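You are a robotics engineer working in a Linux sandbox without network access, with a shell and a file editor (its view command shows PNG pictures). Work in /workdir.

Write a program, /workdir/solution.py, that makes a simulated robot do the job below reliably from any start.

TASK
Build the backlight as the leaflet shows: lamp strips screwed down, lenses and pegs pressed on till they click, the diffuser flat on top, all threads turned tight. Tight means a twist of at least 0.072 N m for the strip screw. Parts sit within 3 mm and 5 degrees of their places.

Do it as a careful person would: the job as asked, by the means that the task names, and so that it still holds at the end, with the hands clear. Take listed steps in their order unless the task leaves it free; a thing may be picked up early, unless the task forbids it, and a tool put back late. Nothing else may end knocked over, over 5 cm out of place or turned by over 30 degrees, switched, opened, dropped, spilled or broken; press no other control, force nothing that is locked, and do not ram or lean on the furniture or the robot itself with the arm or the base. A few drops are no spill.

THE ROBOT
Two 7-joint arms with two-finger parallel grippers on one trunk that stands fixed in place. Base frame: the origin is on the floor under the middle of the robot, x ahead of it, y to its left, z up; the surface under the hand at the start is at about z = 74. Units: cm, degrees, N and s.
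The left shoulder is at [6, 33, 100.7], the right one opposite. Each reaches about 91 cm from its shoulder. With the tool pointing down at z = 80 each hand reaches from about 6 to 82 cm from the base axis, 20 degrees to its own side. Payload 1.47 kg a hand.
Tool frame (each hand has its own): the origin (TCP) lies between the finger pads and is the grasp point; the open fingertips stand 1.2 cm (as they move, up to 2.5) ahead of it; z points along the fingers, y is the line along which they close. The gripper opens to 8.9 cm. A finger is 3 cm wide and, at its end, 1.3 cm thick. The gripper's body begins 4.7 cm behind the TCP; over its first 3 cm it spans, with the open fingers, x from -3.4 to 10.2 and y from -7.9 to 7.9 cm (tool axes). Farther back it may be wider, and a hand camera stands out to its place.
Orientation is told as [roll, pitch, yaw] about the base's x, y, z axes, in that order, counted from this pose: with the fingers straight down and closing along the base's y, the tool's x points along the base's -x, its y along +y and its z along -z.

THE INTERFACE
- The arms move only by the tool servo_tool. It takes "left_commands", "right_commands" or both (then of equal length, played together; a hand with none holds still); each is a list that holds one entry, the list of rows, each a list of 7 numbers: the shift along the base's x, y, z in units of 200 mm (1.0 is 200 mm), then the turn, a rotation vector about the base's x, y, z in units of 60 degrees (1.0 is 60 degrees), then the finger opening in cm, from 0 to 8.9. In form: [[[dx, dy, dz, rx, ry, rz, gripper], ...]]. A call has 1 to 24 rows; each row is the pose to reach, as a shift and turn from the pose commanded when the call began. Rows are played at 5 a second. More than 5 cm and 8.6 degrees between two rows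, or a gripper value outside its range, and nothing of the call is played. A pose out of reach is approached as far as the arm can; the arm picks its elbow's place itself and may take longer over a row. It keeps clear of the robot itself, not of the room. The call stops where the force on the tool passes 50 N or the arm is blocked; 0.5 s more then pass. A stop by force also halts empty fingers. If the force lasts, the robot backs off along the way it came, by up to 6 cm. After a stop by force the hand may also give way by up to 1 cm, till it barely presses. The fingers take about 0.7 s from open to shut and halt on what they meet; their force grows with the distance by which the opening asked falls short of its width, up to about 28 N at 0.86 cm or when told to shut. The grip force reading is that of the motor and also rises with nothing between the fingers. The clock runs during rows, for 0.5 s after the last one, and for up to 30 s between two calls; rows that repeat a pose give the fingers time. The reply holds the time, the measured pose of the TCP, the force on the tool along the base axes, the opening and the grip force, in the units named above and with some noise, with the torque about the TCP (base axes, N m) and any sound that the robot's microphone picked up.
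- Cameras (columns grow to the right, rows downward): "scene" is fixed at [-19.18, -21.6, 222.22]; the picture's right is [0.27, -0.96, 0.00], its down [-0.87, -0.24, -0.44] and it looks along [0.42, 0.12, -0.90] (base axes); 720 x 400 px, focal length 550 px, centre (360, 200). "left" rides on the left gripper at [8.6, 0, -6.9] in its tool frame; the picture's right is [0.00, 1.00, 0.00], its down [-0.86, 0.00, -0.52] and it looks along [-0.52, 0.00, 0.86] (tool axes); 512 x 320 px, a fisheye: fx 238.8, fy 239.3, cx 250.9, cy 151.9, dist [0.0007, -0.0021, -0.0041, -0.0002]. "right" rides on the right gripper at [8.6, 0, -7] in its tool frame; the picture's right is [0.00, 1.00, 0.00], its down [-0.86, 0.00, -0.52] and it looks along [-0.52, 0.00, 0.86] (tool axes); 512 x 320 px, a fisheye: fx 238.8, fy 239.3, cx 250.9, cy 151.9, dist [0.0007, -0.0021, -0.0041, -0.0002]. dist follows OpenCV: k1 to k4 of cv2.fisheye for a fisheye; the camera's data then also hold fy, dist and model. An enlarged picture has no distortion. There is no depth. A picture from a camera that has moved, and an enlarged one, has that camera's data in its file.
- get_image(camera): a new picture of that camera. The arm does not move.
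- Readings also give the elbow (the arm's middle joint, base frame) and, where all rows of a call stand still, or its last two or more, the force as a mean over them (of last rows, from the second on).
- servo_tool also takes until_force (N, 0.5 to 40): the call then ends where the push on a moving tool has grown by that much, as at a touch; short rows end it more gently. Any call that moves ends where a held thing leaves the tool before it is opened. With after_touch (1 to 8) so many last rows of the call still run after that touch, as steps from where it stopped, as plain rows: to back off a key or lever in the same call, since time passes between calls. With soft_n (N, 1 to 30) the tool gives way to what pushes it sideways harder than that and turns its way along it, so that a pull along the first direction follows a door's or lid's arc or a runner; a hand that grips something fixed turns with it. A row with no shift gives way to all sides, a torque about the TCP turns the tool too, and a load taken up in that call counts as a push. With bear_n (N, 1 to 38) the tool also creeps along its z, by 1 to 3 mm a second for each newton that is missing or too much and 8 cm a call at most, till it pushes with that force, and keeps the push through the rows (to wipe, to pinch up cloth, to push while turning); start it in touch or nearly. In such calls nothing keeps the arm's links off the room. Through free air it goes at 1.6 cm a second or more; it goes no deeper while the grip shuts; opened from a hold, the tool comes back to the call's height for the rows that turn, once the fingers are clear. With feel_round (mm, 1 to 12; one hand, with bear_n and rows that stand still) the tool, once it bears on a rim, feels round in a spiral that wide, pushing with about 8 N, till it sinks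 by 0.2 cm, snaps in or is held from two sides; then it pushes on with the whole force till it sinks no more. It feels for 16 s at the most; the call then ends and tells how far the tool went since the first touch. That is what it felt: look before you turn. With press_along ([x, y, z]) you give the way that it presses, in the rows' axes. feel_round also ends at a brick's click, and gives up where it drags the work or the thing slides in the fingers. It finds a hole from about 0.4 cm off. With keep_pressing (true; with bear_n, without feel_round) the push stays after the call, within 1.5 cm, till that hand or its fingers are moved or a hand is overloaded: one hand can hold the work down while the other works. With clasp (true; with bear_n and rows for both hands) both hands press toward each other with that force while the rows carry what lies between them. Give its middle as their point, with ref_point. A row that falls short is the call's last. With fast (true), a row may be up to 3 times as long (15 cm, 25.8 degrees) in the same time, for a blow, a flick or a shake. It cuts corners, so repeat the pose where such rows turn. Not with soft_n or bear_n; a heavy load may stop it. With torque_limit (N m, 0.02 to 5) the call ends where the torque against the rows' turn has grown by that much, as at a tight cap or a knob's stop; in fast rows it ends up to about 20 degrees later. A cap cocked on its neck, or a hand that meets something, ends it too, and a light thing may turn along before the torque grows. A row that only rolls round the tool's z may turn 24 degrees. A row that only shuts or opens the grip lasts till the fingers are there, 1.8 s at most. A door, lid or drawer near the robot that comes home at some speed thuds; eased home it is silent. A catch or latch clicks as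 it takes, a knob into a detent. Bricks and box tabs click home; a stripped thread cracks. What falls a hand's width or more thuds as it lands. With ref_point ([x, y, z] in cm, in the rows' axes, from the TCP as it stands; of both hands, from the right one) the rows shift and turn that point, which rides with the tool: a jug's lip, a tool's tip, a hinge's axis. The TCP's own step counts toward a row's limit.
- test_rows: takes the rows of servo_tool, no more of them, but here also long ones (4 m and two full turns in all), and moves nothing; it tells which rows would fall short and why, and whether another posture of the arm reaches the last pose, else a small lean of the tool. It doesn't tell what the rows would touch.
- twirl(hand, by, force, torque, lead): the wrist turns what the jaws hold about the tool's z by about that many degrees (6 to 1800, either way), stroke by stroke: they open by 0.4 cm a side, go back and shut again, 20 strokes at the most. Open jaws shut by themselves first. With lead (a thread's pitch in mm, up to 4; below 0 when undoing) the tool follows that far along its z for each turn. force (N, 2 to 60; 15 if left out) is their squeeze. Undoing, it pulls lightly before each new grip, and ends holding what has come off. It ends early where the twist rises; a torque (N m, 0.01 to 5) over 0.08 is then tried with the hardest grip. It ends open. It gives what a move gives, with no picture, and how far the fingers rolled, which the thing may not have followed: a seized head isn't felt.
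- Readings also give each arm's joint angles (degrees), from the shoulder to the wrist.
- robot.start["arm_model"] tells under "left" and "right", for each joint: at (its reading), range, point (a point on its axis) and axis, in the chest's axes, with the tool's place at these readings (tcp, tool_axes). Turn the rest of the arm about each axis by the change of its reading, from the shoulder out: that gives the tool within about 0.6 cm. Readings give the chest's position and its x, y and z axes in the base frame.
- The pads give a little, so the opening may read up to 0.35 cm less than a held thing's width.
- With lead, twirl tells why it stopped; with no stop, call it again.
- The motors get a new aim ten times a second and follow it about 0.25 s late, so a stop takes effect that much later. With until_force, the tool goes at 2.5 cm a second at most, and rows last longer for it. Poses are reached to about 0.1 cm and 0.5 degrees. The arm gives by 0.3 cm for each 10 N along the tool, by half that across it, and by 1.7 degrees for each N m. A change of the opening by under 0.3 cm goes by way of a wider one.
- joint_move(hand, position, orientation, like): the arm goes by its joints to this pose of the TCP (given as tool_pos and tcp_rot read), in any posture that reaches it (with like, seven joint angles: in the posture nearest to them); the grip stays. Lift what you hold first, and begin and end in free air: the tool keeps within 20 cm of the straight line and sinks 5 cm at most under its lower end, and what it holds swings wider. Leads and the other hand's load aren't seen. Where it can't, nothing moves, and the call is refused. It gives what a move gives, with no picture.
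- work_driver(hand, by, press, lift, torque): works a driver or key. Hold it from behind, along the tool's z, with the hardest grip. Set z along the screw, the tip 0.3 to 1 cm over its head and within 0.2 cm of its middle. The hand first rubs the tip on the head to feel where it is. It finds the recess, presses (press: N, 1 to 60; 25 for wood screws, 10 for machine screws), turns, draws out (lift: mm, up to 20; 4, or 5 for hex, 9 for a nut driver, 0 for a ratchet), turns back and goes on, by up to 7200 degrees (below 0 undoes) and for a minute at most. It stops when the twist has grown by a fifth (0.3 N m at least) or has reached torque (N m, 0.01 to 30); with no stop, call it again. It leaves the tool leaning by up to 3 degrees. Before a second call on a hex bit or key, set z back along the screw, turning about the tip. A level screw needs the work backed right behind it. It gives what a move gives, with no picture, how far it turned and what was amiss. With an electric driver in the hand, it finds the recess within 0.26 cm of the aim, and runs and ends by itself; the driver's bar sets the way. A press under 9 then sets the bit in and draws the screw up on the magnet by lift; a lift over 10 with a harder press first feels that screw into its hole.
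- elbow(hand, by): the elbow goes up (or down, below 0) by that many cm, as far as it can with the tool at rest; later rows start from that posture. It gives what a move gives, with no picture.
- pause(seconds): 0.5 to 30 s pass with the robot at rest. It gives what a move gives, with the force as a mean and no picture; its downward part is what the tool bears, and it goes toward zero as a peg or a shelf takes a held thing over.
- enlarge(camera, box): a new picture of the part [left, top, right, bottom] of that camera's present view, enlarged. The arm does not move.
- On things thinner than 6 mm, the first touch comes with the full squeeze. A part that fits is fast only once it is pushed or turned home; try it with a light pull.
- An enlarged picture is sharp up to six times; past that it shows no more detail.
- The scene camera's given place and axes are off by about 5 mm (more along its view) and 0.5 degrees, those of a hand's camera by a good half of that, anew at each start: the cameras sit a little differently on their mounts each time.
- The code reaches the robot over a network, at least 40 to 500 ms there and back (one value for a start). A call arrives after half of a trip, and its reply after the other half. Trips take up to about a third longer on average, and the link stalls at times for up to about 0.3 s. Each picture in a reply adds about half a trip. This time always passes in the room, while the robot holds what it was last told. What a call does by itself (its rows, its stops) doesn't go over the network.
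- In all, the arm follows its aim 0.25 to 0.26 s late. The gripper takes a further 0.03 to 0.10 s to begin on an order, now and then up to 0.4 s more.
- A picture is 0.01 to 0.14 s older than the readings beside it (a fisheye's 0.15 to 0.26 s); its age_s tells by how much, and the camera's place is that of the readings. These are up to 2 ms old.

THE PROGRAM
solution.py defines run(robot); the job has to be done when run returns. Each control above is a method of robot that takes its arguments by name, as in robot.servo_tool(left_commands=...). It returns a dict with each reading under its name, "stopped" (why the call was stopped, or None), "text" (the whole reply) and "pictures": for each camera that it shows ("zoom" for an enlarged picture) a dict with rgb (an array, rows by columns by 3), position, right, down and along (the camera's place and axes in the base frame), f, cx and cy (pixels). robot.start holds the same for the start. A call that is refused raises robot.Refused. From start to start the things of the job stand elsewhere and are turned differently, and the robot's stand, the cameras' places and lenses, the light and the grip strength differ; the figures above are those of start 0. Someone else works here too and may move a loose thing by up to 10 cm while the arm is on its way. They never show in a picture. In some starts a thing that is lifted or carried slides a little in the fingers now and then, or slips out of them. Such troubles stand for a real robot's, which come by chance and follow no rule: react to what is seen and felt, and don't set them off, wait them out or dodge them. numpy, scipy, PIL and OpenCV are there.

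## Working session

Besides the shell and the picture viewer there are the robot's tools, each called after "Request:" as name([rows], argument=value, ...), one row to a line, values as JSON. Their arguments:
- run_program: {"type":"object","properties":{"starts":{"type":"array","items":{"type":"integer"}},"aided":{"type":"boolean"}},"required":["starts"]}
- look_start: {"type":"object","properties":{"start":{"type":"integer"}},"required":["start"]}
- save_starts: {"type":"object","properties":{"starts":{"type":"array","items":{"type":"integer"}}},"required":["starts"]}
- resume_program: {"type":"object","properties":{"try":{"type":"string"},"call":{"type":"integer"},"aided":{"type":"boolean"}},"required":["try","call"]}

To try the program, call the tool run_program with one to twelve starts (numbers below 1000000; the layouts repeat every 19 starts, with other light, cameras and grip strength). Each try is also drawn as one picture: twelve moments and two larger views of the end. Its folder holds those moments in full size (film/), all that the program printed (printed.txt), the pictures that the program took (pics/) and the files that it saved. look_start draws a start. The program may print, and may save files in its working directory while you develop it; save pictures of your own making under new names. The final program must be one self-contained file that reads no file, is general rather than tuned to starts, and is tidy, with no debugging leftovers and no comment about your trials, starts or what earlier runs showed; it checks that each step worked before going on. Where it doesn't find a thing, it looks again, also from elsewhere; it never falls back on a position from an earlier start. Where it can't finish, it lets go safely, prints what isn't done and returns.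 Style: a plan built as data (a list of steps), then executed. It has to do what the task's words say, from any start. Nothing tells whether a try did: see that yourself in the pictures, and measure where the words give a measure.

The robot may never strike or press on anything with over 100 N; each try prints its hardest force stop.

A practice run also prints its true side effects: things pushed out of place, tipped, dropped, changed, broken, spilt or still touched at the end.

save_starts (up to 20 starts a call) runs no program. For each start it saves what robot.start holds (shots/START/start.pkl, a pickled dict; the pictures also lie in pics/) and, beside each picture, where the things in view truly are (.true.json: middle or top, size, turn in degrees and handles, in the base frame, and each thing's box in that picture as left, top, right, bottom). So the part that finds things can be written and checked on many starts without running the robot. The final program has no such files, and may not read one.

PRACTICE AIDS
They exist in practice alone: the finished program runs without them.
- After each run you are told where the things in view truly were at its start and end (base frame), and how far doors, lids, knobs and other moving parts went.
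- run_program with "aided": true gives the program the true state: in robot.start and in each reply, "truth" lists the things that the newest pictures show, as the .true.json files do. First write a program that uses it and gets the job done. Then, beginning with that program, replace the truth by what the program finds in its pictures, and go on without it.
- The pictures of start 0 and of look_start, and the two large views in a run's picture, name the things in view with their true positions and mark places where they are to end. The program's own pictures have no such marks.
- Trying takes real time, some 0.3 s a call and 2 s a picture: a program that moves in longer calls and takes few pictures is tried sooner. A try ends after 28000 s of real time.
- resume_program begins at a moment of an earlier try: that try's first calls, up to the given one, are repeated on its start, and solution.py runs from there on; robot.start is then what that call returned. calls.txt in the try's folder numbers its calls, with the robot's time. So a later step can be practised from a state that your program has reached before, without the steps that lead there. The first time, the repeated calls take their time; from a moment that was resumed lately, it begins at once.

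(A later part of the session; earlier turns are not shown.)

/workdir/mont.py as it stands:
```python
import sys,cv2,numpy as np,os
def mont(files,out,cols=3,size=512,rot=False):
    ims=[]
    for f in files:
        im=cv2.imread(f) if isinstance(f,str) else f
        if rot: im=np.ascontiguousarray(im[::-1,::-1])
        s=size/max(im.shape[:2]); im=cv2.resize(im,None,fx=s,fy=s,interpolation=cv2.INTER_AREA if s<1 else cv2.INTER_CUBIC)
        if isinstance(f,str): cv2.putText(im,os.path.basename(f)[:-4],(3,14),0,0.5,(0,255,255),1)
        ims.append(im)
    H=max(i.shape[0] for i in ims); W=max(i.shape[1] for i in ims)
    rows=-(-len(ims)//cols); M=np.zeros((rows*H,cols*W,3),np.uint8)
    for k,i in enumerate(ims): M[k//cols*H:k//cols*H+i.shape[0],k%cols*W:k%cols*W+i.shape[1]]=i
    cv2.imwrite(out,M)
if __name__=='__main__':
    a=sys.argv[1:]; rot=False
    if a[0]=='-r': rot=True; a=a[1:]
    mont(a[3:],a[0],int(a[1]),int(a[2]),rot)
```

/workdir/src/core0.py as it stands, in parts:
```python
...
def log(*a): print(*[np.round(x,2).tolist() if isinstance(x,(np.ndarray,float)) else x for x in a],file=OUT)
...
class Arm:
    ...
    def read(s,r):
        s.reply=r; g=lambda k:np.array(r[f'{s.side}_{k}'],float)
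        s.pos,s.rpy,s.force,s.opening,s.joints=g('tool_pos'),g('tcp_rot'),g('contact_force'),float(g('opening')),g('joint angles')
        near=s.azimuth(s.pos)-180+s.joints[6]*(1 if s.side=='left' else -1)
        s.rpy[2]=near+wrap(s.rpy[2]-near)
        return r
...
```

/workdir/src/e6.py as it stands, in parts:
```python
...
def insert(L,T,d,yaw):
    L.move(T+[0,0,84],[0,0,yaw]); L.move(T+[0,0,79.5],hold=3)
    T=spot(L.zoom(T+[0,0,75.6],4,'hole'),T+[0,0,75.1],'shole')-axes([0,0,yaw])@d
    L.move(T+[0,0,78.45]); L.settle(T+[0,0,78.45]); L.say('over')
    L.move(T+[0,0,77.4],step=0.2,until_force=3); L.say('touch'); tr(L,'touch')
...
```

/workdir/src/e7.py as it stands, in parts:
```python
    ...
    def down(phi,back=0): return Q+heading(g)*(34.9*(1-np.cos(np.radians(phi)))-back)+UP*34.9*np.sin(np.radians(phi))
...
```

```bash
cd /workdir && cat tmp/m1.py; echo ----; cat tmp/m2.py; python3 -c "
import pickle
s=pickle.load(open('shots/4/start.pkl','rb'))
print(s.keys())
import json
print(json.dumps(json.load(open('shots/4/pics/000_scene.true.json')))[:3500])
"; ls shots/4/pics
```

```text
import sys; sys.path.insert(0,'/workdir')
from vlib import *; from mont import mont
fix=np.array([-0.023,0.038,0.5,-0.023,-0.036,0.047])
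A=pickle.load(open('runs/012_start4/shots.pkl','rb')); B=pickle.load(open('runs/013_start4/shots.pkl','rb'))
print([s['tag'] for s in A],[s['tag'] for s in B])
def fitprof(shots,mk,p0,bases,fixed):
    vs=[View(s['pic'],fix) for s in shots]; n=len(p0)
    x=np.r_[p0,np.ravel(bases)]
    for sig in(5,2.5,1.2):
        def cost(x):
            c=0
            for v,b in zip(vs,x[n:].reshape(-1,3)):
                P,T=contour(v,mk(x[:n]),b); c-=np.sqrt(response(v,b+P,T,sig)+.02).mean()
            return c+sum(50*(x[i]-v)**2 for i,v in fixed)
        for rep in range(2):
            x=minimize(cost,x,method='Nelder-Mead',options=dict(initial_simplex=np.vstack([x,x+np.eye(len(x))*0.012*sig]),maxfev=900,xatol=1e-3,fatol=1e-4)).x
    print(x[:n].round(3),x[n:].reshape(-1,3).round(3))
    return [draw(v,b+contour(v,mk(x[:n]),b)[0])[...,::-1] for v,b in zip(vs,x[n:].reshape(-1,3))]
ims=[]
lens=lambda p:[(0,0),(p[0],0),(p[0],p[1]),(p[2],p[3]),(0,p[3])]
ims+=fitprof([A[1]],lens,[.9,.65,.75,.9],[35.8,27.7,74.4],[(6,74.4)])
peg=lambda p:[(0,0),(.25,0),(.25,.55),(p[0],.55),(p[0],p[1]),(p[2],p[1]),(p[3],p[4]),(0,p[4])]
ims+=fitprof([A[7]],peg,[.65,1.5,.3,.08,2.8],[30.4,16.8,74.4],[(7,74.4)])
scr=lambda p:[(0,0),(p[0],0),(p[0],p[1]),(p[2],p[1]),(p[2],p[3]),(p[4],p[5]),(0,p[5])]
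ims+=fitprof([B[0]],scr,[.25,.65,.45,1.0,.38,1.1],[59.2,12.2,74.0],[(8,74.0)])
mont(ims,'tmp/a.png',3,512)
----
import sys; sys.path.insert(0,'/workdir')
from vlib import *; from mont import mont
ims=[]
for k,(ox,oy) in((0,(0,0)),(1,(5,5)),(2,(0,-5)),(3,(5,0)),(5,(5,-10)),(6,(10,-5))):
    S=pickle.load(open(f'runs/010_start{k}/shots.pkl','rb'))
    res=0.125; X,Y=np.meshgrid(np.arange(74,14,-res)+ox,np.arange(42,-58,-res)+oy,indexing='ij'); P=np.stack([X,Y,X*0+74.0],-1)
    out=np.zeros((*X.shape,3),np.uint8); best=np.full(X.shape,-1e9)
    for s in S:
        v=View(s['pic']); uv=v.project(P).astype(np.float32); H,W=v.rgb.shape[:2]
        w=np.minimum(np.minimum(uv[...,0],W-uv[...,0]),np.minimum(uv[...,1],H*0.93-uv[...,1]))
        if s['tag']=='fish': w=w*0+1
        m=w>best; out[m]=cv2.remap(v.rgb,uv[...,0],uv[...,1],1)[m]; best[m]=w[m]
    out=np.ascontiguousarray(out[...,::-1])
    for x in range(20,75,10): cv2.line(out,(0,int((74-x)/res)),(800,int((74-x)/res)),(0,255,255),1) if x in(60,) else None; cv2.putText(out,str(x),(0,int((74-x)/res)),0,.4,(0,255,255))
    for y in range(-50,41,10): cv2.putText(out,'|'+str(y),(int((42-y)/res),470),0,.4,(0,255,255))
    cv2.putText(out,str(k),(30,20),0,.8,(0,0,255),2); ims.append(out)
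mont(ims,'tmp/a.png',2,800)
dict_keys(['stopped', 'text', 'time', 'left_tool_pos', 'left_tcp_rot', 'left_contact_force', 'left_moment', 'left_opening', 'left_grip_force', 'left_joint angles', 'left_elbow', 'right_tool_pos', 'right_tcp_rot', 'right_contact_force', 'right_moment', 'right_opening', 'right_grip_force', 'right_joint angles', 'right_elbow', 'chest position', 'chest axes', 'pictures', 'arm_model'])
{"time_s": 0.0, "things": [{"name": "backlight pan", "centre": [42.3, -6.0, 76.0], "size": [36.1, 22.6, 4.0], "yaw": -90.0, "tilt": 0, "foot_top_z": [74.0, 78.0], "box": [255, 132, 425, 291]}, {"name": "diffuser plate", "centre": [45.0, -39.0, 77.1], "size": [34.9, 21.4, 0.2], "yaw": -180.0, "tilt": 0, "foot_top_z": [77.0, 77.2], "box": [296, 245, 552, 400]}, {"name": "lamp strip", "centre": [44.8, 35.7, 76.1], "size": [29.0, 1.8, 1.0], "yaw": 0.0, "tilt": 0, "foot_top_z": [75.6, 76.6], "box": [228, 85, 331, 111]}, {"name": "lamp strip", "centre": [44.8, 32.3, 76.1], "size": [29.0, 1.8, 1.0], "yaw": 0.0, "tilt": 0, "foot_top_z": [75.6, 76.6], "box": [231, 92, 331, 118]}, {"name": "lamp lens", "centre": [57.6, 30.3, 74.8], "size": [1.8, 1.8, 0.9], "yaw": 156.0, "tilt": 0, "foot_top_z": [74.4, 75.3]}, {"name": "lamp lens", "centre": [27.9, 3.4, 74.4], "size": [1.8, 1.8, 0.9], "yaw": 29.0, "tilt": 0, "foot_top_z": [74.0, 74.9], "box": [248, 193, 257, 201]}, {"name": "lamp lens", "centre": [43.6, 23.0, 74.8], "size": [1.8, 1.8, 0.9], "yaw": 2.0, "tilt": 0, "foot_top_z": [74.4, 75.3], "box": [292, 124, 299, 131]}, {"name": "lamp lens", "centre": [35.8, 27.7, 74.8], "size": [1.8, 1.8, 0.9], "yaw": 19.0, "tilt": 0, "foot_top_z": [74.4, 75.3], "box": [255, 121, 263, 128]}, {"name": "lamp lens", "centre": [59.5, 5.4, 74.4], "size": [1.8, 1.8, 0.9], "yaw": -29.0, "tilt": 0, "foot_top_z":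 [74.0, 74.9], "box": [382, 151, 390, 159]}, {"name": "lamp lens", "centre": [43.8, 27.1, 74.8], "size": [1.8, 1.8, 0.9], "yaw": 162.0, "tilt": 0, "foot_top_z": [74.4, 75.3], "box": [288, 115, 295, 122]}, {"name": "lamp lens", "centre": [40.3, 23.5, 74.8], "size": [1.8, 1.8, 0.9], "yaw": 90.0, "tilt": 0, "foot_top_z": [74.4, 75.3], "box": [278, 126, 286, 132]}, {"name": "lamp lens", "centre": [41.2, 40.8, 74.4], "size": [1.8, 1.8, 0.9], "yaw": -108.0, "tilt": 0, "foot_top_z": [74.0, 74.9], "box": [263, 91, 270, 97]}, {"name": "support peg", "centre": [60.0, 15.4, 76.2], "size": [1.3, 1.3, 2.8], "yaw": -9.0, "tilt": 0, "foot_top_z": [74.8, 77.6]}, {"name": "support peg", "centre": [62.8, 29.3, 75.4], "size": [1.3, 1.3, 2.8], "yaw": 51.0, "tilt": 0, "foot_top_z": [74.0, 76.8]}, {"name": "support peg", "centre": [30.4, 16.8, 75.8], "size": [1.3, 1.3, 2.8], "yaw": 127.0, "tilt": 0, "foot_top_z": [74.4, 77.2], "box": [245, 147, 251, 157]}, {"name": "support peg", "centre": [56.9, 9.4, 75.4], "size": [1.3, 1.3, 2.8], "yaw": 91.0, "tilt": 0, "foot_top_z": [74.0, 76.8], "box": [366, 139, 371, 149]}]}
000_left.json
000_left.png
000_left.true.json
000_right.json
000_right.png
000_right.true.json
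000_scene.json
000_scene.png
000_scene.true.json
```

View /workdir/start0/pics/000_scene.png

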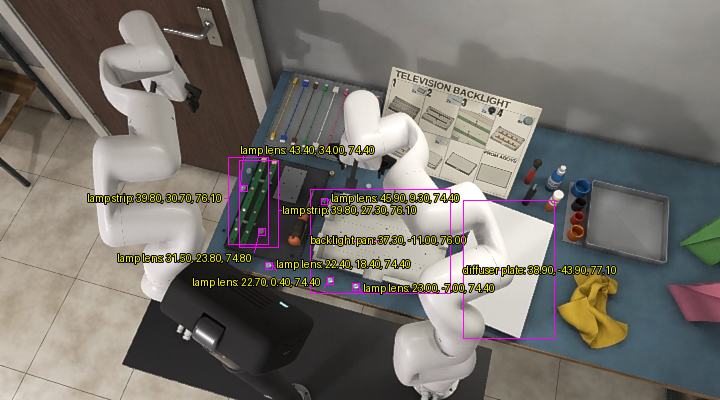

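```bash
cd /workdir && python3 - <<'E'
import pickle,cv2,numpy as np
from mont import mont
S=pickle.load(open('runs/010_start2/shots.pkl','rb'))
print([(s['tag'],s['pic']['rgb'].shape,round(s['pic']['f'])) for s in S])
mont([np.ascontiguousarray(s['pic']['rgb'][...,::-1]) for s in S],'tmp/a.png',3,512)
E
python3 - <<'E'
import json,glob,numpy as np
import collections
for k in range(19):
    T={}
    for f in glob.glob(f'/workdir/shots/{k}/pics/*.true.json'):
        for t in json.load(open(f))['things']:
            T[(t['name'],tuple(t['centre']))]=t
    c=collections.Counter(n for n,_ in T)
    odd=[(t['name'][:12],t['centre'],t['tilt']) for t in T.values() if t['tilt']>3]
    pan=[t for t in T.values() if 'pan' in t['name']]
    print(k,dict(c).get('lamp lens'),dict(c).get('support peg'),dict(c).get('strip screw'),pan[0]['centre'][:2],pan[0]['yaw'],odd)
E
```

```text
[('survey', (512, 512, 3), 483), ('survey', (512, 512, 3), 487), ('survey', (512, 512, 3), 489), ('survey', (512, 512, 3), 485), ('fish', (320, 512, 3), 239), ('survey', (512, 512, 3), 484), ('survey', (512, 512, 3), 483), ('survey', (512, 512, 3), 482), ('survey', (512, 512, 3), 483)]
0 8 2 2 [37.3, -11.0] -90.0 []
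1 8 3 1 [39.3, -5.4] -92.0 []
2 8 3 1 [39.0, -15.4] -95.0 []
3 8 3 1 [42.4, -9.8] -89.0 [('support peg', [65.9, 22.1, 75.0], 90)]
4 8 4 None [42.3, -6.0] -90.0 []
5 8 4 None [39.3, -22.5] -90.0 []
6 8 4 None [47.3, -16.0] -90.0 []
7 8 4 None [42.1, -14.8] -90.0 []
8 8 3 1 [37.3, -21.0] -90.0 []
9 8 4 None [46.4, -15.3] -90.0 []
10 8 3 1 [38.2, -25.2] -91.0 [('support peg', [62.3, 0.3, 74.6], 90)]
11 8 3 1 [42.3, -26.0] -90.0 [('support peg', [65.0, 1.8, 75.7], 18)]
12 8 3 1 [38.2, -15.7] -87.0 [('lamp lens', [60.2, 12.2, 75.2], 24)]
13 8 3 1 [42.3, -21.0] -90.0 []
14 8 3 1 [40.2, -22.0] -86.0 [('support peg', [62.4, 13.2, 74.6], 90)]
15 8 3 1 [41.2, -6.5] -91.0 []
16 8 4 None [44.1, -20.7] -92.0 []
17 8 4 None [37.3, -26.0] -90.0 []
18 8 4 None [42.3, -6.0] -90.0 []
```

View /workdir/tmp/a.png

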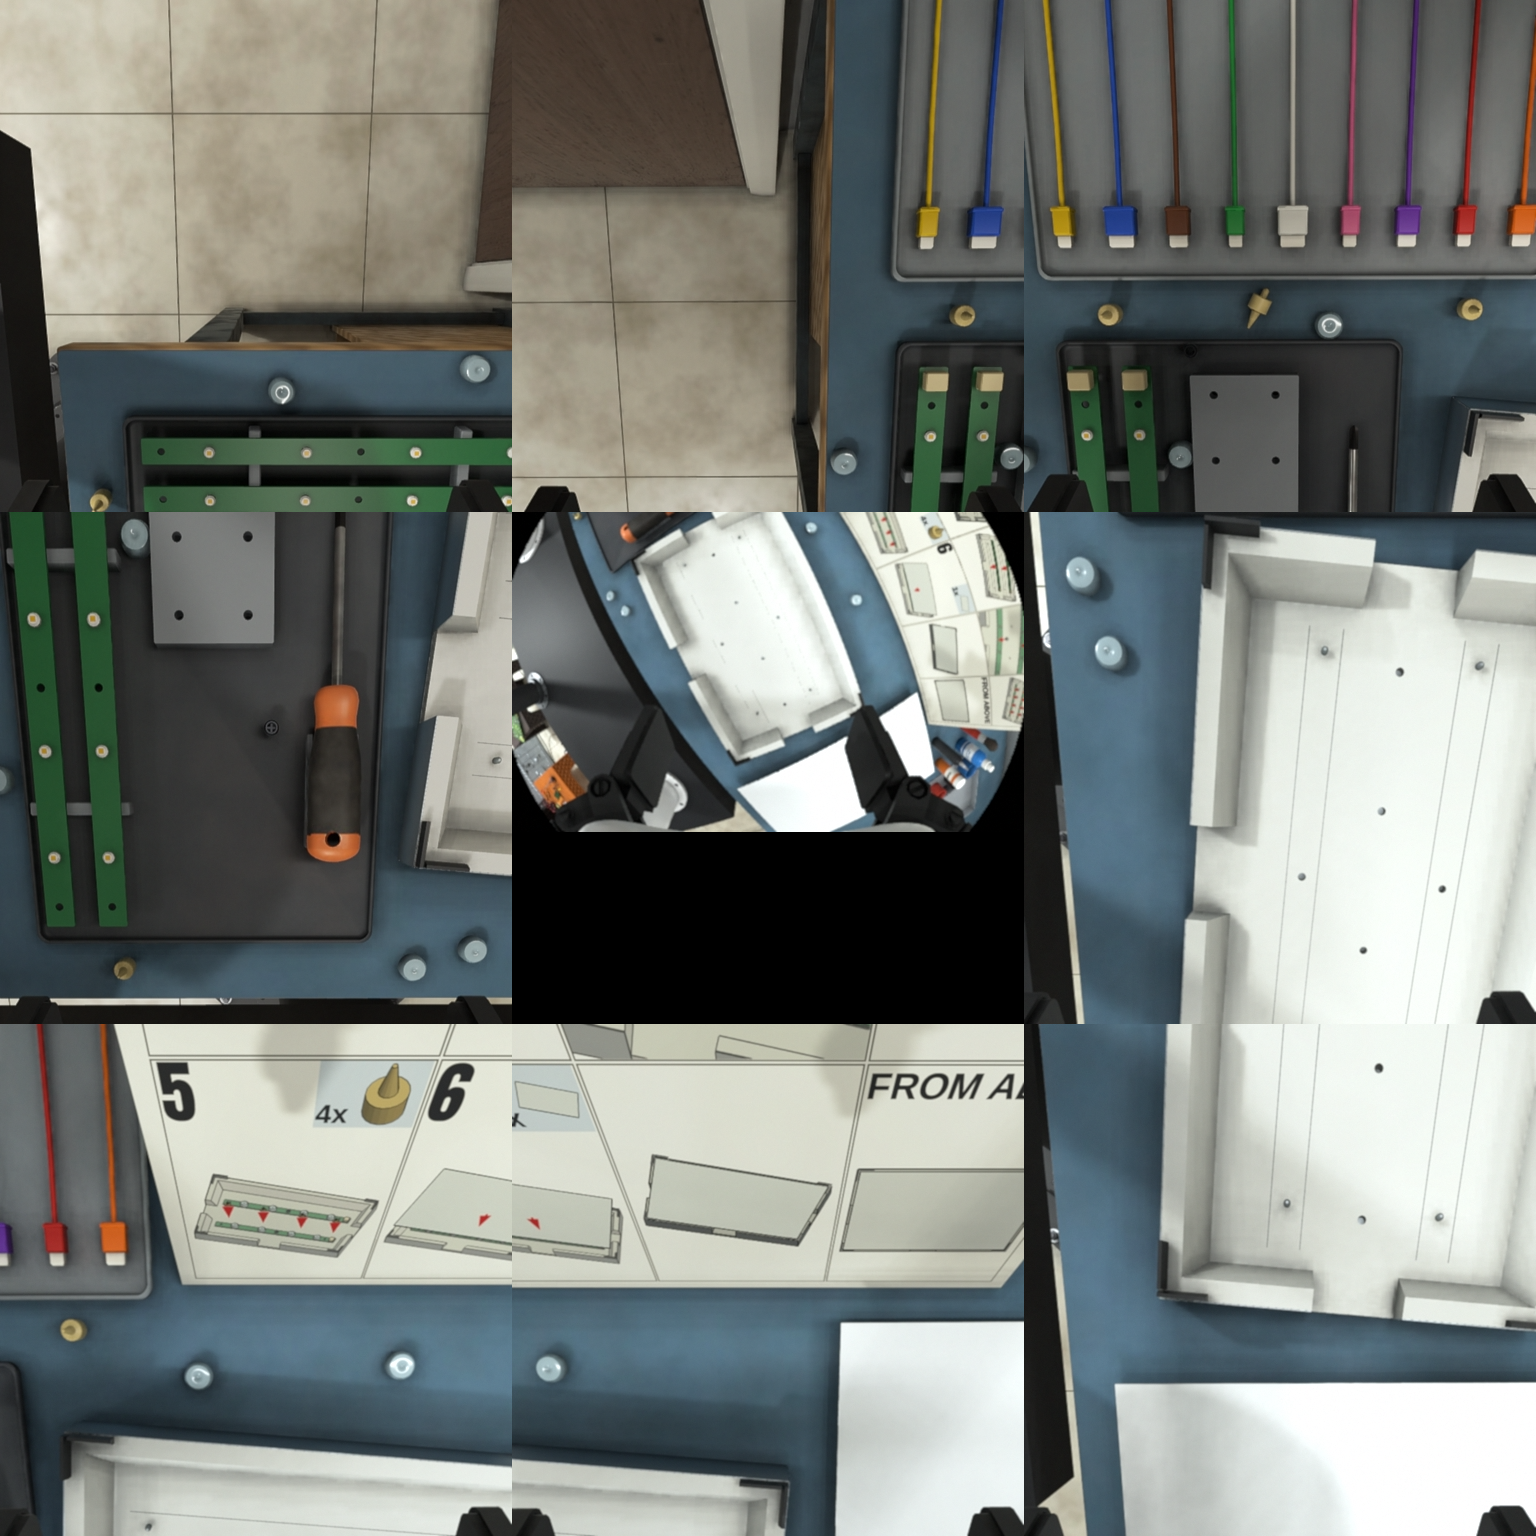

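```bash
cd /workdir && grep -l test_rows runs/*/calls.txt; grep -h -A6 -i "test_rows\|would" runs/*/printed.txt runs/*/out.txt 2>/dev/null | cut -c1-400 | head -20
mkdir -p src/final && cat > src/final/a_vision.py <<'E'
"""Builds the television backlight: strips, screws, lenses, pegs and diffuser.

Things are found by fitting their edges to the hand cameras' pictures. The job is a list of steps
(see make_plan); each step checks its own result and is tried again after a mishap.
Lengths are in cm, angles in degrees and forces in N.
"""
from dataclasses import dataclass, field

import cv2
import numpy as np
from scipy.optimize import least_squares, minimize
from scipy.spatial.transform import Rotation

X, Y, Z = np.eye(3)


class Mishap(Exception):
    """A step did not go as it should."""


def check(condition, trouble):
    if not condition:
        raise Mishap(trouble)


# ---------------------------------------------------------------- geometry

def unit(v):
    return v / np.linalg.norm(v, axis=-1, keepdims=True)


def wrap(angle, near=0.0):
    """The same angle, within half a turn of `near`."""
    return near + (angle - near + 180) % 360 - 180


def heading(angle):
    return np.array([np.cos(np.radians(angle)), np.sin(np.radians(angle)), 0.0])


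def bearing(v):
    return np.degrees(np.arctan2(v[1], v[0]))


def apart(a, b):
    """Distance as seen from above."""
    return np.linalg.norm(np.asarray(a)[..., :2] - np.asarray(b)[..., :2], axis=-1)


def turn(vector):
    return Rotation.from_rotvec(vector, degrees=True).as_matrix()


class Frame:
    """A place and three axes (the columns of `axes`)."""

    def __init__(self, at=(0, 0, 0), axes=np.eye(3)):
        self.at, self.axes = np.array(at, float), axes

    def __call__(self, points):
        return self.at + np.asarray(points) @ self.axes.T

    def __matmul__(self, other):
        return Frame(self(other.at), self.axes @ other.axes)

    def local(self, points):
        return (np.asarray(points) - self.at) @ self.axes

    def inverse(self):
        return Frame(self.local([0, 0, 0]), self.axes.T)

    def moved(self, shift=(0, 0, 0), rotation=(0, 0, 0)):
        return Frame(self.at + shift, turn(rotation) @ self.axes)

    @property
    def yaw(self):
        return bearing(self.axes[:, 0])

    @property
    def tilt(self):
        return np.degrees(np.arccos(np.clip(self.axes[2, 2], -1, 1)))


# ---------------------------------------------------------------- shapes

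class Drawing:
    """Fixed edges: straight pieces, and level circles given as (x, y, z, radius)."""

    def __init__(self, lines=(), circles=(), pitch=0.5):
        points, tangents = [], []
        for a, b in np.array(lines, float):
            count = int(np.ceil(np.linalg.norm(b - a) / pitch))
            points += list(a + np.outer((np.arange(count) + 0.5) / count, b - a))
            tangents += [unit(b - a)] * count
        for *centre, radius in circles:
            points += [centre + radius * heading(a) for a in range(0, 360, 15)]
            tangents += [heading(a + 90) for a in range(0, 360, 15)]
        self.points, self.tangents = np.array(points), np.array(tangents)

    def edges(self, eye):
        return self.points, self.tangents


class Turned:
    """A body of revolution about z, given by its profile of (radius, height) from the bottom up."""

    def __init__(self, profile):
        self.r, self.h = np.array(profile, float).T

    def edges(self, eye, count=48):
        """Points and tangents of the rims and outlines that show from `eye`."""
        r, h, dr, dh = self.r, self.h, np.diff(self.r), np.diff(self.h)
        toward, distance = bearing(eye), apart(eye, [0, 0])
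        angles = np.arange(count) * 360 / count
        spokes = np.array([heading(toward + a) for a in angles])
        limit = dh * r[:-1] + dr * (eye[2] - h[:-1])
        facing = np.outer(dh * distance, np.cos(np.radians(angles))) > limit[:, None]
        points, tangents = [], []
        for i in range(1, len(r) - 1):
            shown = (facing[i - 1] | facing[i]) & (np.arange(count) % round(r.max() / r[i]) == 0)
            points += list(spokes[shown] * r[i] + Z * h[i])
            tangents += list(np.cross(Z, spokes[shown]))
        for i in np.flatnonzero(abs(limit) < abs(dh * distance)):
            graze = np.degrees(np.arccos(limit[i] / (dh[i] * distance)))
            foreshortened = np.hypot(dr[i], dh[i]) * distance / np.linalg.norm(eye)
            pieces = round(foreshortened * count / (2 * np.pi * r.max()))
            for spoke in heading(toward + graze), heading(toward - graze):
                for share in (np.arange(pieces) + 0.5) / max(pieces, 1):
                    points.append(spoke * (r[i] + share * dr[i]) + Z * (h[i] + share * dh[i]))
                    tangents.append(unit(spoke * dr[i] + Z * dh[i]))
        points, tangents = np.array(points), np.array(tangents)
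        rays = points + unit(eye - points) * np.linspace(0.03, 3, 60)[:, None, None]
        body = np.interp(rays[..., 2], h + np.arange(len(h)) * 1e-6, r, 0, 0)
        clear = (apart(rays, [0, 0]) > body - 0.02).all(axis=0)
        return points[clear], tangents[clear]


def chain(corners, z):
    return [((*a, z), (*b, z)) for a, b in zip(corners, corners[1:])]


def rectangle(half_x, half_y, z):
    return chain([(half_x, half_y), (-half_x, half_y), (-half_x, -half_y), (half_x, -half_y),
                  (half_x, half_y)], z)


# ---------------------------------------------------------------- pictures

def sample(image, pixels):
    flat = np.reshape(pixels, (-1, pixels.shape[-2], 2)).astype(np.float32)
    values = cv2.remap(image, flat[..., 0], flat[..., 1], cv2.INTER_LINEAR)
    return values.reshape(*pixels.shape[:-1], -1)


class View:
    """A picture and its camera; `fix` (a shift and a turn) corrects how the camera is mounted."""

    FAINT = 0.03  # an edge with this contrast counts half

    def __init__(self, picture, fix=np.zeros(6)):
        self.picture, self.rgb, self.tensors = picture, picture["rgb"], {}
        axes = np.c_[picture["right"], picture["down"], picture["along"]]
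        self.camera = Frame(picture["position"], axes) @ Frame(fix[:3], turn(fix[3:]))

    def project(self, points):
        p, seen = self.picture, self.camera.local(points)
        if p.get("model") == "fisheye":
            off_axis = apart(seen, [0, 0]) + 1e-9
            angle = np.arctan2(off_axis, seen[..., 2])
            scale = angle * np.polyval([*p["dist"][::-1], 1], angle ** 2) / off_axis
            return seen[..., :2] * scale[..., None] * [p["f"], p["fy"]] + [p["cx"], p["cy"]]
        return seen[..., :2] / np.maximum(seen[..., 2:], 0.1) * p["f"] + [p["cx"], p["cy"]]

    def cast(self, pixels, z):
        """The points at height z that these pixels of an undistorted picture show."""
        p = self.picture
        flat = (np.asarray(pixels, float) - [p["cx"], p["cy"]]) / p["f"]
        rays = np.concatenate([flat, np.ones_like(flat[..., :1])], axis=-1) @ self.camera.axes.T
        return self.camera.at + rays * (z - self.camera.at[2]) / rays[..., 2:]

    def scale(self, point):
        """Pixels per cm at this point."""
        return self.picture["f"] / np.linalg.norm(point - self.camera.at)

    def shows(self, points, margin=0):
        pixels, size = self.project(points), np.array(self.rgb.shape[1::-1])
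        return ((pixels > margin) & (pixels < size - 1 - margin)).all(axis=-1)

    def from_above(self, centre, size, grain):
        """The square round `centre` as a camera at the same place would see it, looking down."""
        eye, count = self.camera.at, int(size / grain)
        cx, cy = (count - 1) / 2 + (eye - centre)[:2] * [1, -1] / grain
        flat = View(dict(rgb=None, position=eye, right=X, down=-Y, along=-Z,
                         f=(eye[2] - centre[2]) / grain, cx=cx, cy=cy))
        ground = flat.cast(np.mgrid[:count, :count].T, centre[2])
        blur = max(0.3, 0.4 * grain * self.scale(centre))
        flat.rgb = sample(cv2.GaussianBlur(self.rgb, (0, 0), blur), self.project(ground))
        return flat

    def tensor(self, blur):
        """For each pixel: the edge's doubled direction (two numbers) and its squared contrast."""
        if blur not in self.tensors:
            shade = cv2.GaussianBlur(np.log(self.rgb.astype(np.float32) + 20), (0, 0), blur)
            gx, gy = (cv2.Sobel(shade, -1, *d) * (0.31 * blur) for d in ((1, 0), (0, 1)))
            parts = gx * gx - gy * gy, 2 * gx * gy, gx * gx + gy * gy
            self.tensors[blur] = np.dstack([part.mean(axis=2) for part in parts]).astype("f")
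        return self.tensors[blur]

    def trace(self, points, tangents):
        """Where these edges lie in the picture, and the doubled directions of their normals."""
        pixels = self.project(points)
        dx, dy = unit(self.project(points + 0.01 * tangents) - pixels).T
        return pixels, np.c_[dy * dy - dx * dx, -2 * dx * dy]

    def contrast(self, points, tangents, blur):
        """How strong an edge the picture has along each of these edges."""
        pixels, normals = self.trace(points, tangents)
        found = sample(self.tensor(blur), pixels)
        return np.sqrt(np.abs(found[:, 2] + (found[:, :2] * normals).sum(axis=1)) / 2)

    def match(self, shape, frame):
        """From 0 (chance) to 1: how well the picture's edges run along those of the shape."""
        points, tangents = shape.edges(frame.local(self.camera.at))
        shown = self.shows(frame(points))
        if shown.mean() < 0.3:
            return 0.0
        pixels, normals = self.trace(frame(points[shown]), tangents[shown] @ frame.axes.T)
        found = sample(self.tensor(1.5), pixels)
        return np.mean((found[:, :2] * normals).sum(axis=1) / (found[:, 2] + self.FAINT ** 2))


def search(view, shape, postures, centre, size, grain, least):
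    """Where in the square round `centre` the shape may be: (match, frame), the best first."""
    outlines = [shape.edges(Frame(centre, axes).local(view.camera.at)) for axes in postures]
    reach = int(max(np.linalg.norm(points, axis=1).max() for points, _ in outlines) / grain) + 4
    flat = view.from_above(centre, size + 2 * reach * grain, grain)
    tensor = flat.tensor(1.0)
    directions = tensor[..., :2] / (tensor[..., 2:] + np.float32(View.FAINT ** 2))
    maps = []
    for axes, (points, tangents) in zip(postures, outlines):
        pixels, normals = flat.trace(centre + points @ axes.T, tangents @ axes.T)
        columns, rows = np.rint(pixels - flat.project(centre) + reach).astype(int).T
        stencil = np.zeros((2 * reach + 1, 2 * reach + 1, 2), np.float32)
        np.add.at(stencil, (rows.clip(0, 2 * reach), columns.clip(0, 2 * reach)), normals)
        maps.append(cv2.matchTemplate(directions, stencil / len(points), cv2.TM_CCORR))
    best, which = np.max(maps, axis=0), np.argmax(maps, axis=0)
    peaks = np.argwhere((best >= cv2.dilate(best, np.ones((7, 7)))) & (best > least))
    found = [(best[row, column],
              Frame(flat.cast([column + reach, row + reach], centre[2]),
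                    postures[which[row, column]])) for row, column in peaks]
    return sorted(found, key=lambda item: -item[0])


def refine(views, shape, frame, shifts=(X, Y), turns=(), blurs=(4.0, 2.0, 1.2)):
    """Moves the frame along `shifts` and about `turns` till the shape's edges fit the views."""
    for blur in blurs:
        outlines = [shape.edges(frame.local(view.camera.at)) for view in views]
        step = blur / min(view.scale(frame.at) for view in views)
        lever = np.radians(np.linalg.norm(outlines[0][0], axis=1).max())
        basis = step * np.array([[*s, 0, 0, 0] for s in shifts]
                                + [[0, 0, 0, *(t / lever)] for t in turns])

        def misfit(amounts):
            trial = frame.moved(*np.split(amounts @ basis, 2))
            edges = [view.contrast(trial(points), tangents @ trial.axes.T, blur)
                     for view, (points, tangents) in zip(views, outlines)]
            return 1e-3 * amounts @ amounts - np.mean([np.log(e + 0.03).mean() for e in edges])

        simplex = np.vstack([np.zeros(len(basis)), 0.7 * np.eye(len(basis))])
        options = dict(initial_simplex=simplex, xatol=0.04, fatol=1.0)
        best = minimize(misfit, simplex[0], method="Nelder-Mead", options=options).x
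        frame = frame.moved(*np.split(best @ basis, 2))
    return frame

E
cat > dv.py <<'E'
import sys,pickle,glob,time; sys.path.insert(0,'/workdir')
exec(open('/workdir/src/final/a_vision.py').read())
from mont import mont
def draw(view,shape,frame,im=None,col=(0,0,255),g=0.6):
    im=np.ascontiguousarray((255*(view.rgb/255)**g).astype(np.uint8)[...,::-1]) if im is None else im
    P,_=shape.edges(frame.local(view.camera.at))
    for u,v in view.project(frame(P)):
        if abs(u)<2000 and abs(v)<2000: cv2.circle(im,(int(u*16),int(v*16)),14,col,-1,cv2.LINE_AA,4)
    return im
FIX4=dict(right=np.array([-0.214,-0.38,0.18,0.09,-0.093,0.499]),left=np.array([-0.023,0.038,0.5,-0.023,-0.036,0.047]))
E
python3 - <<'E'
from dv import *
L=pickle.load(open('runs/007_start4/log.pkl','rb')); print(L[0].keys(),[(l.get('h'),l.get('tag')) for l in L])
ims=[]
for i,c,z,size in((0,[42.3+8,-6-15,77.2],0,10),(1,[42.3-8,-6-15,77.2],0,10),(5,[44.8,34,75.8],0,10),(6,[44.8+12,34,75.8],0,10),(7,[44.8-12,34,75.8],0,10)):
    v=View(L[i]['pic'],FIX4['right' if i<4 else 'left']); print(i,v.camera.at.round(1),v.cast([256,256],76).round(1))
E
```

```text
runs/006_start4/calls.txt
{'stopped': None, 'text': 'right hand would fall short: row 3 (row 3: the arm is stretched; short by 9.3 cm and 34.0 degrees; no clear posture reaches the last pose from here)', 'right hand would fall short': 'row 3 (row 3: the arm is stretched; short by 9.3 cm and 34.0 degrees; no clear posture reaches the last pose from here)', 'pictures': {}}
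dict_keys(['h', 'tag', 'pic', 'read', 'zk']) [('right', 'panR'), ('right', 'panR'), ('right', 'panF'), ('right', 'panF'), ('right', 'dif'), ('left', 'strip'), ('left', 'strip'), ('left', 'strip'), ('left', 'block'), ('left', 'block'), ('right', 'fing'), ('right', 'fing'), ('right', 'fing'), ('right', 'fing')]
0 [ 42.1 -19.6 100.8] [ 42.2 -18.8  76. ]
1 [ 35.5 -17.6  99.8] [ 40.8 -19.7  76. ]
5 [54.9 34.2 95.5] [54.7 34.1 76. ]
6 [44.9 34.  95.1] [45.  34.3 76. ]
7 [35.  33.9 95.2] [35.  34.3 76. ]
```

```bash
cd /workdir && cat > src/final/b_things.py <<'E'
# ---------------------------------------------------------------- the things of the job

# The pan's frame: on the middle of its floor, x toward the strips' connectors, z up.
PAN_FLOOR, PAN_RIM, PAN_HALF = 0.88, 2.32, np.array([17.75, 11.05])
LANES = (4.5, -4.5)
PEG_HOLES = (-12.5, -4.5, 4.5, 12.5)
PINS = (-13.25, 12.0)
LEDS = (-10.0, -3.6, 3.6, 10.0)
STRIP_TOP, LED_TOP = 0.22, 0.48
PAN_HOLES = [(0, y, 0) for y in LANES] + [(x, 0, 0) for x in PEG_HOLES]


def rim(half_x, half_y, z):
    """A rectangle without the middles of its sides, where the pan has notches."""
    return [line for x in (half_x, -half_x) for y in (half_y, -half_y)
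            for line in chain([(np.sign(x) * 2.5, y), (x, y), (x, np.sign(y) * 2.5)], z)]


PAN = Drawing(rim(*PAN_HALF, PAN_RIM) + rim(16.7, 10.04, PAN_RIM))
PAN_MARKS = Drawing(circles=[(*hole, 0.26) for hole in PAN_HOLES])
HOLE = Drawing(circles=[(0, 0, 0, 0.26)])
LED = Drawing(circles=[(0, 0, 0, 0.33)])
STRIP_HOLE = Drawing(circles=[(0, 0, 0, 0.28)])
# A strip's and the diffuser's frames lie on the middles of their upper faces.
STRIP = Drawing(rectangle(14.5, 0.9, 0), [(x, 0, 0, 0.28) for x in (0, *PINS)]
                + [(x, 0, LED_TOP - STRIP_TOP, 0.33) for x in LEDS])
DIFFUSER_HALF = np.array([17.45, 10.7])
DIFFUSER = Drawing(rectangle(*DIFFUSER_HALF, 0))
E
cat >> dv.py <<'E'
exec(open('/workdir/src/final/b_things.py').read())
E
python3 - <<'E'
from dv import *
L=pickle.load(open('runs/007_start4/log.pkl','rb'))
ims=[]
pan=Frame([42.33,-6.05,74.88],turn([0,0,-90]))
v=View(L[0]['pic'],FIX4['right']); v1=View(L[1]['pic'],FIX4['right']);v2=View(L[2]['pic'],FIX4['right'])
pan=refine([v,v1,v2],PAN_MARKS,pan,turns=[Z]); print(pan.at,pan.yaw)
for w in (v,v1,v2):
    im=draw(w,PAN,pan); draw(w,PAN_MARKS,pan,im); ims.append(im); print(w.match(PAN,pan),w.match(PAN_MARKS,pan))
vs=[View(L[i]['pic'],FIX4['left']) for i in(5,6,7)]
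s=refine(vs,STRIP,Frame([44.8,35.7,75.8]),(X,Y,Z),[Z]); print(s.at,s.yaw,[w.match(STRIP,s) for w in vs])
ims+=[draw(w,STRIP,s) for w in vs]
mont(ims,'tmp/a.png',3,640)
E
```

```text
[42.3577848  -6.10638663 74.88      ] -89.92070822573906
0.42730366878683473 0.888197257349268
0.4989455765596033 0.8099753897668288
0.0 0.8472111800659073
[44.75863944 35.70670575 75.72595629] -0.1119788554372206 [np.float64(0.9623414567082571), np.float64(0.9656300492045629), np.float64(0.9651691897729034)]
```

View /workdir/tmp/a.png

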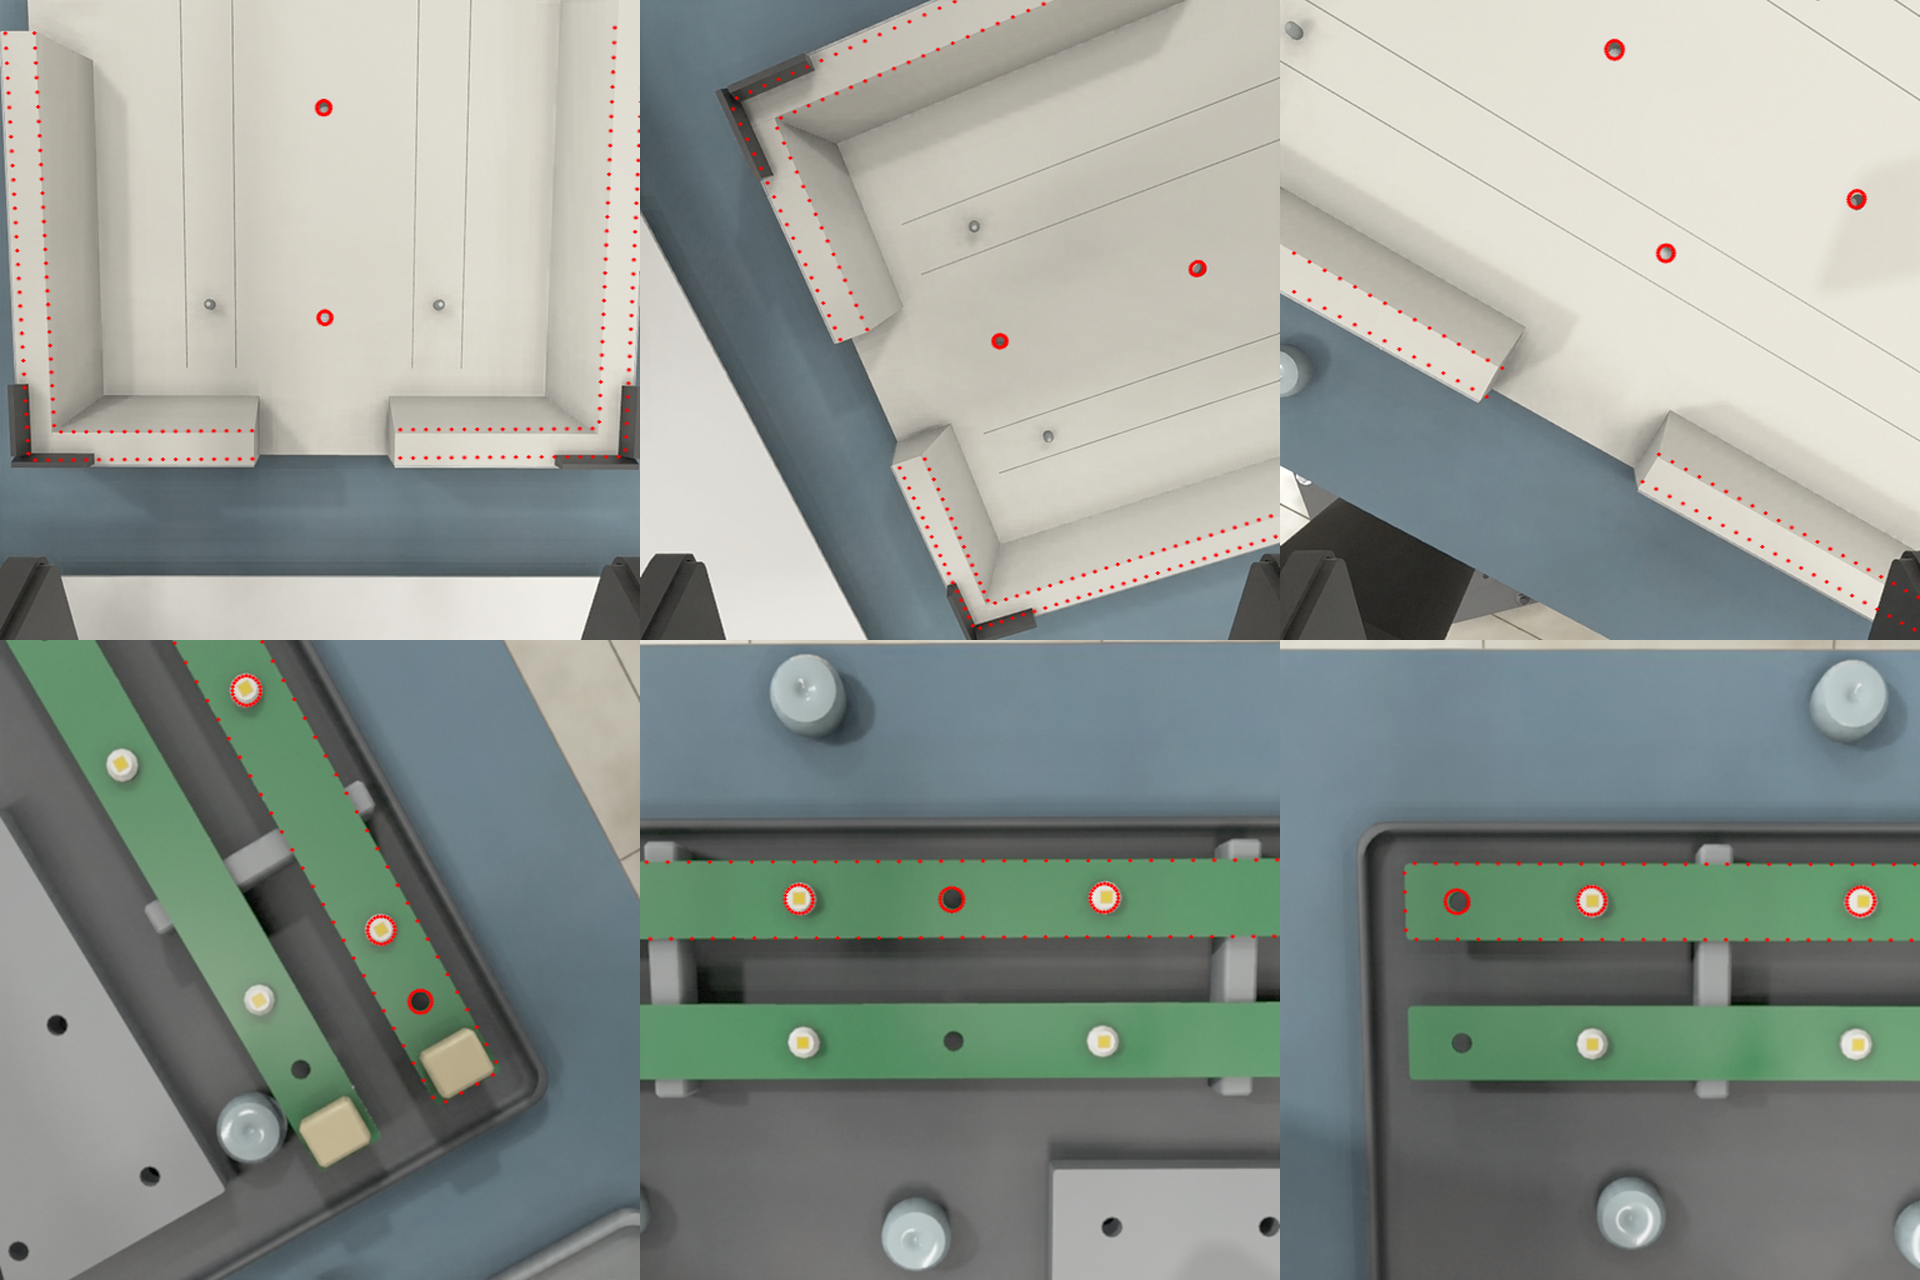

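```bash
cd /workdir && python3 - <<'E'
from dv import *
L=pickle.load(open('runs/007_start4/log.pkl','rb'))
def fit(vs,mk,p0,steps):
    x=np.array(p0,float)
    for blur in(3,1.5,1.0):
        def cost(x):
            sh,f=mk(x); return -sum(np.log(v.contrast(f(sh.points),sh.tangents@f.axes.T,blur)+.03).mean() for v in vs)
        for rep in range(2): x=minimize(cost,x,method='Nelder-Mead',options=dict(initial_simplex=np.vstack([x,x+np.diag(steps)*blur]),maxfev=1500,xatol=1e-3,fatol=1e-5)).x
    return x.round(3)
vs=[View(L[i]['pic'],FIX4['right']) for i in range(4)]
print(fit(vs,lambda x:(Drawing(circles=[(0,x[4],0,x[5]),(0,-x[4],0,x[5])]+[(s*u,0,0,x[6]) for s in(1,-1) for u in x[7:9]]),Frame(x[:3],turn([0,0,x[3]]))),[42.35,-6.1,74.88,-90,4.5,.26,.26,4.5,12.5],[.02]*9))
pan=Frame([42.35,-6.1,74.88],turn([0,0,-89.95]))
print(fit(vs,lambda x:(Drawing(rim(x[0],x[1],x[4])+rim(x[2],x[3],x[4]),pitch=.3),pan),[18.05,11.3,16.75,10.04,2.32],[.02]*5))
vs=[View(L[i]['pic'],FIX4['left']) for i in(5,6,7)]
print(fit(vs,lambda x:(Drawing(rectangle(14.5,x[4],0),[(u,0,0,x[5]) for u in(0,x[6],x[7])]+[(s*u,0,x[8],x[9]) for s in(1,-1) for u in x[10:12]]),Frame(x[:3],turn([0,0,x[3]]))),[44.76,35.7,75.8,-.1,.9,.26,-13.25,12,.26,.33,3.6,10],[.02]*12))
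ims=[]
for i,c in((1,pan([16.5,-10,2.32])),(0,pan([16.5,-10,2.32])),(0,pan([12,-4.5,0]))):
    v=View(L[i]['pic'],FIX4['right']).from_above(c,6,0.01); im=np.ascontiguousarray((255*(v.rgb/255)**.6).astype(np.uint8)[...,::-1])
    for k in range(0,600,50): cv2.line(im,(k,0),(k,600),(0,255,255),1); cv2.line(im,(0,k),(600,k),(0,255,255),1)
    ims.append(im)
mont(ims,'tmp/a.png',3,600)
E
```

```text
[ 42.361  -6.125  74.998 -90.045   4.518   0.237   0.236   4.485  12.446]
[18.031 11.318 16.775 10.041  2.391]
[ 44.763  35.708  75.699  -0.102   0.917   0.241 -13.203  11.987   0.292
   0.37    3.593   9.982]
```

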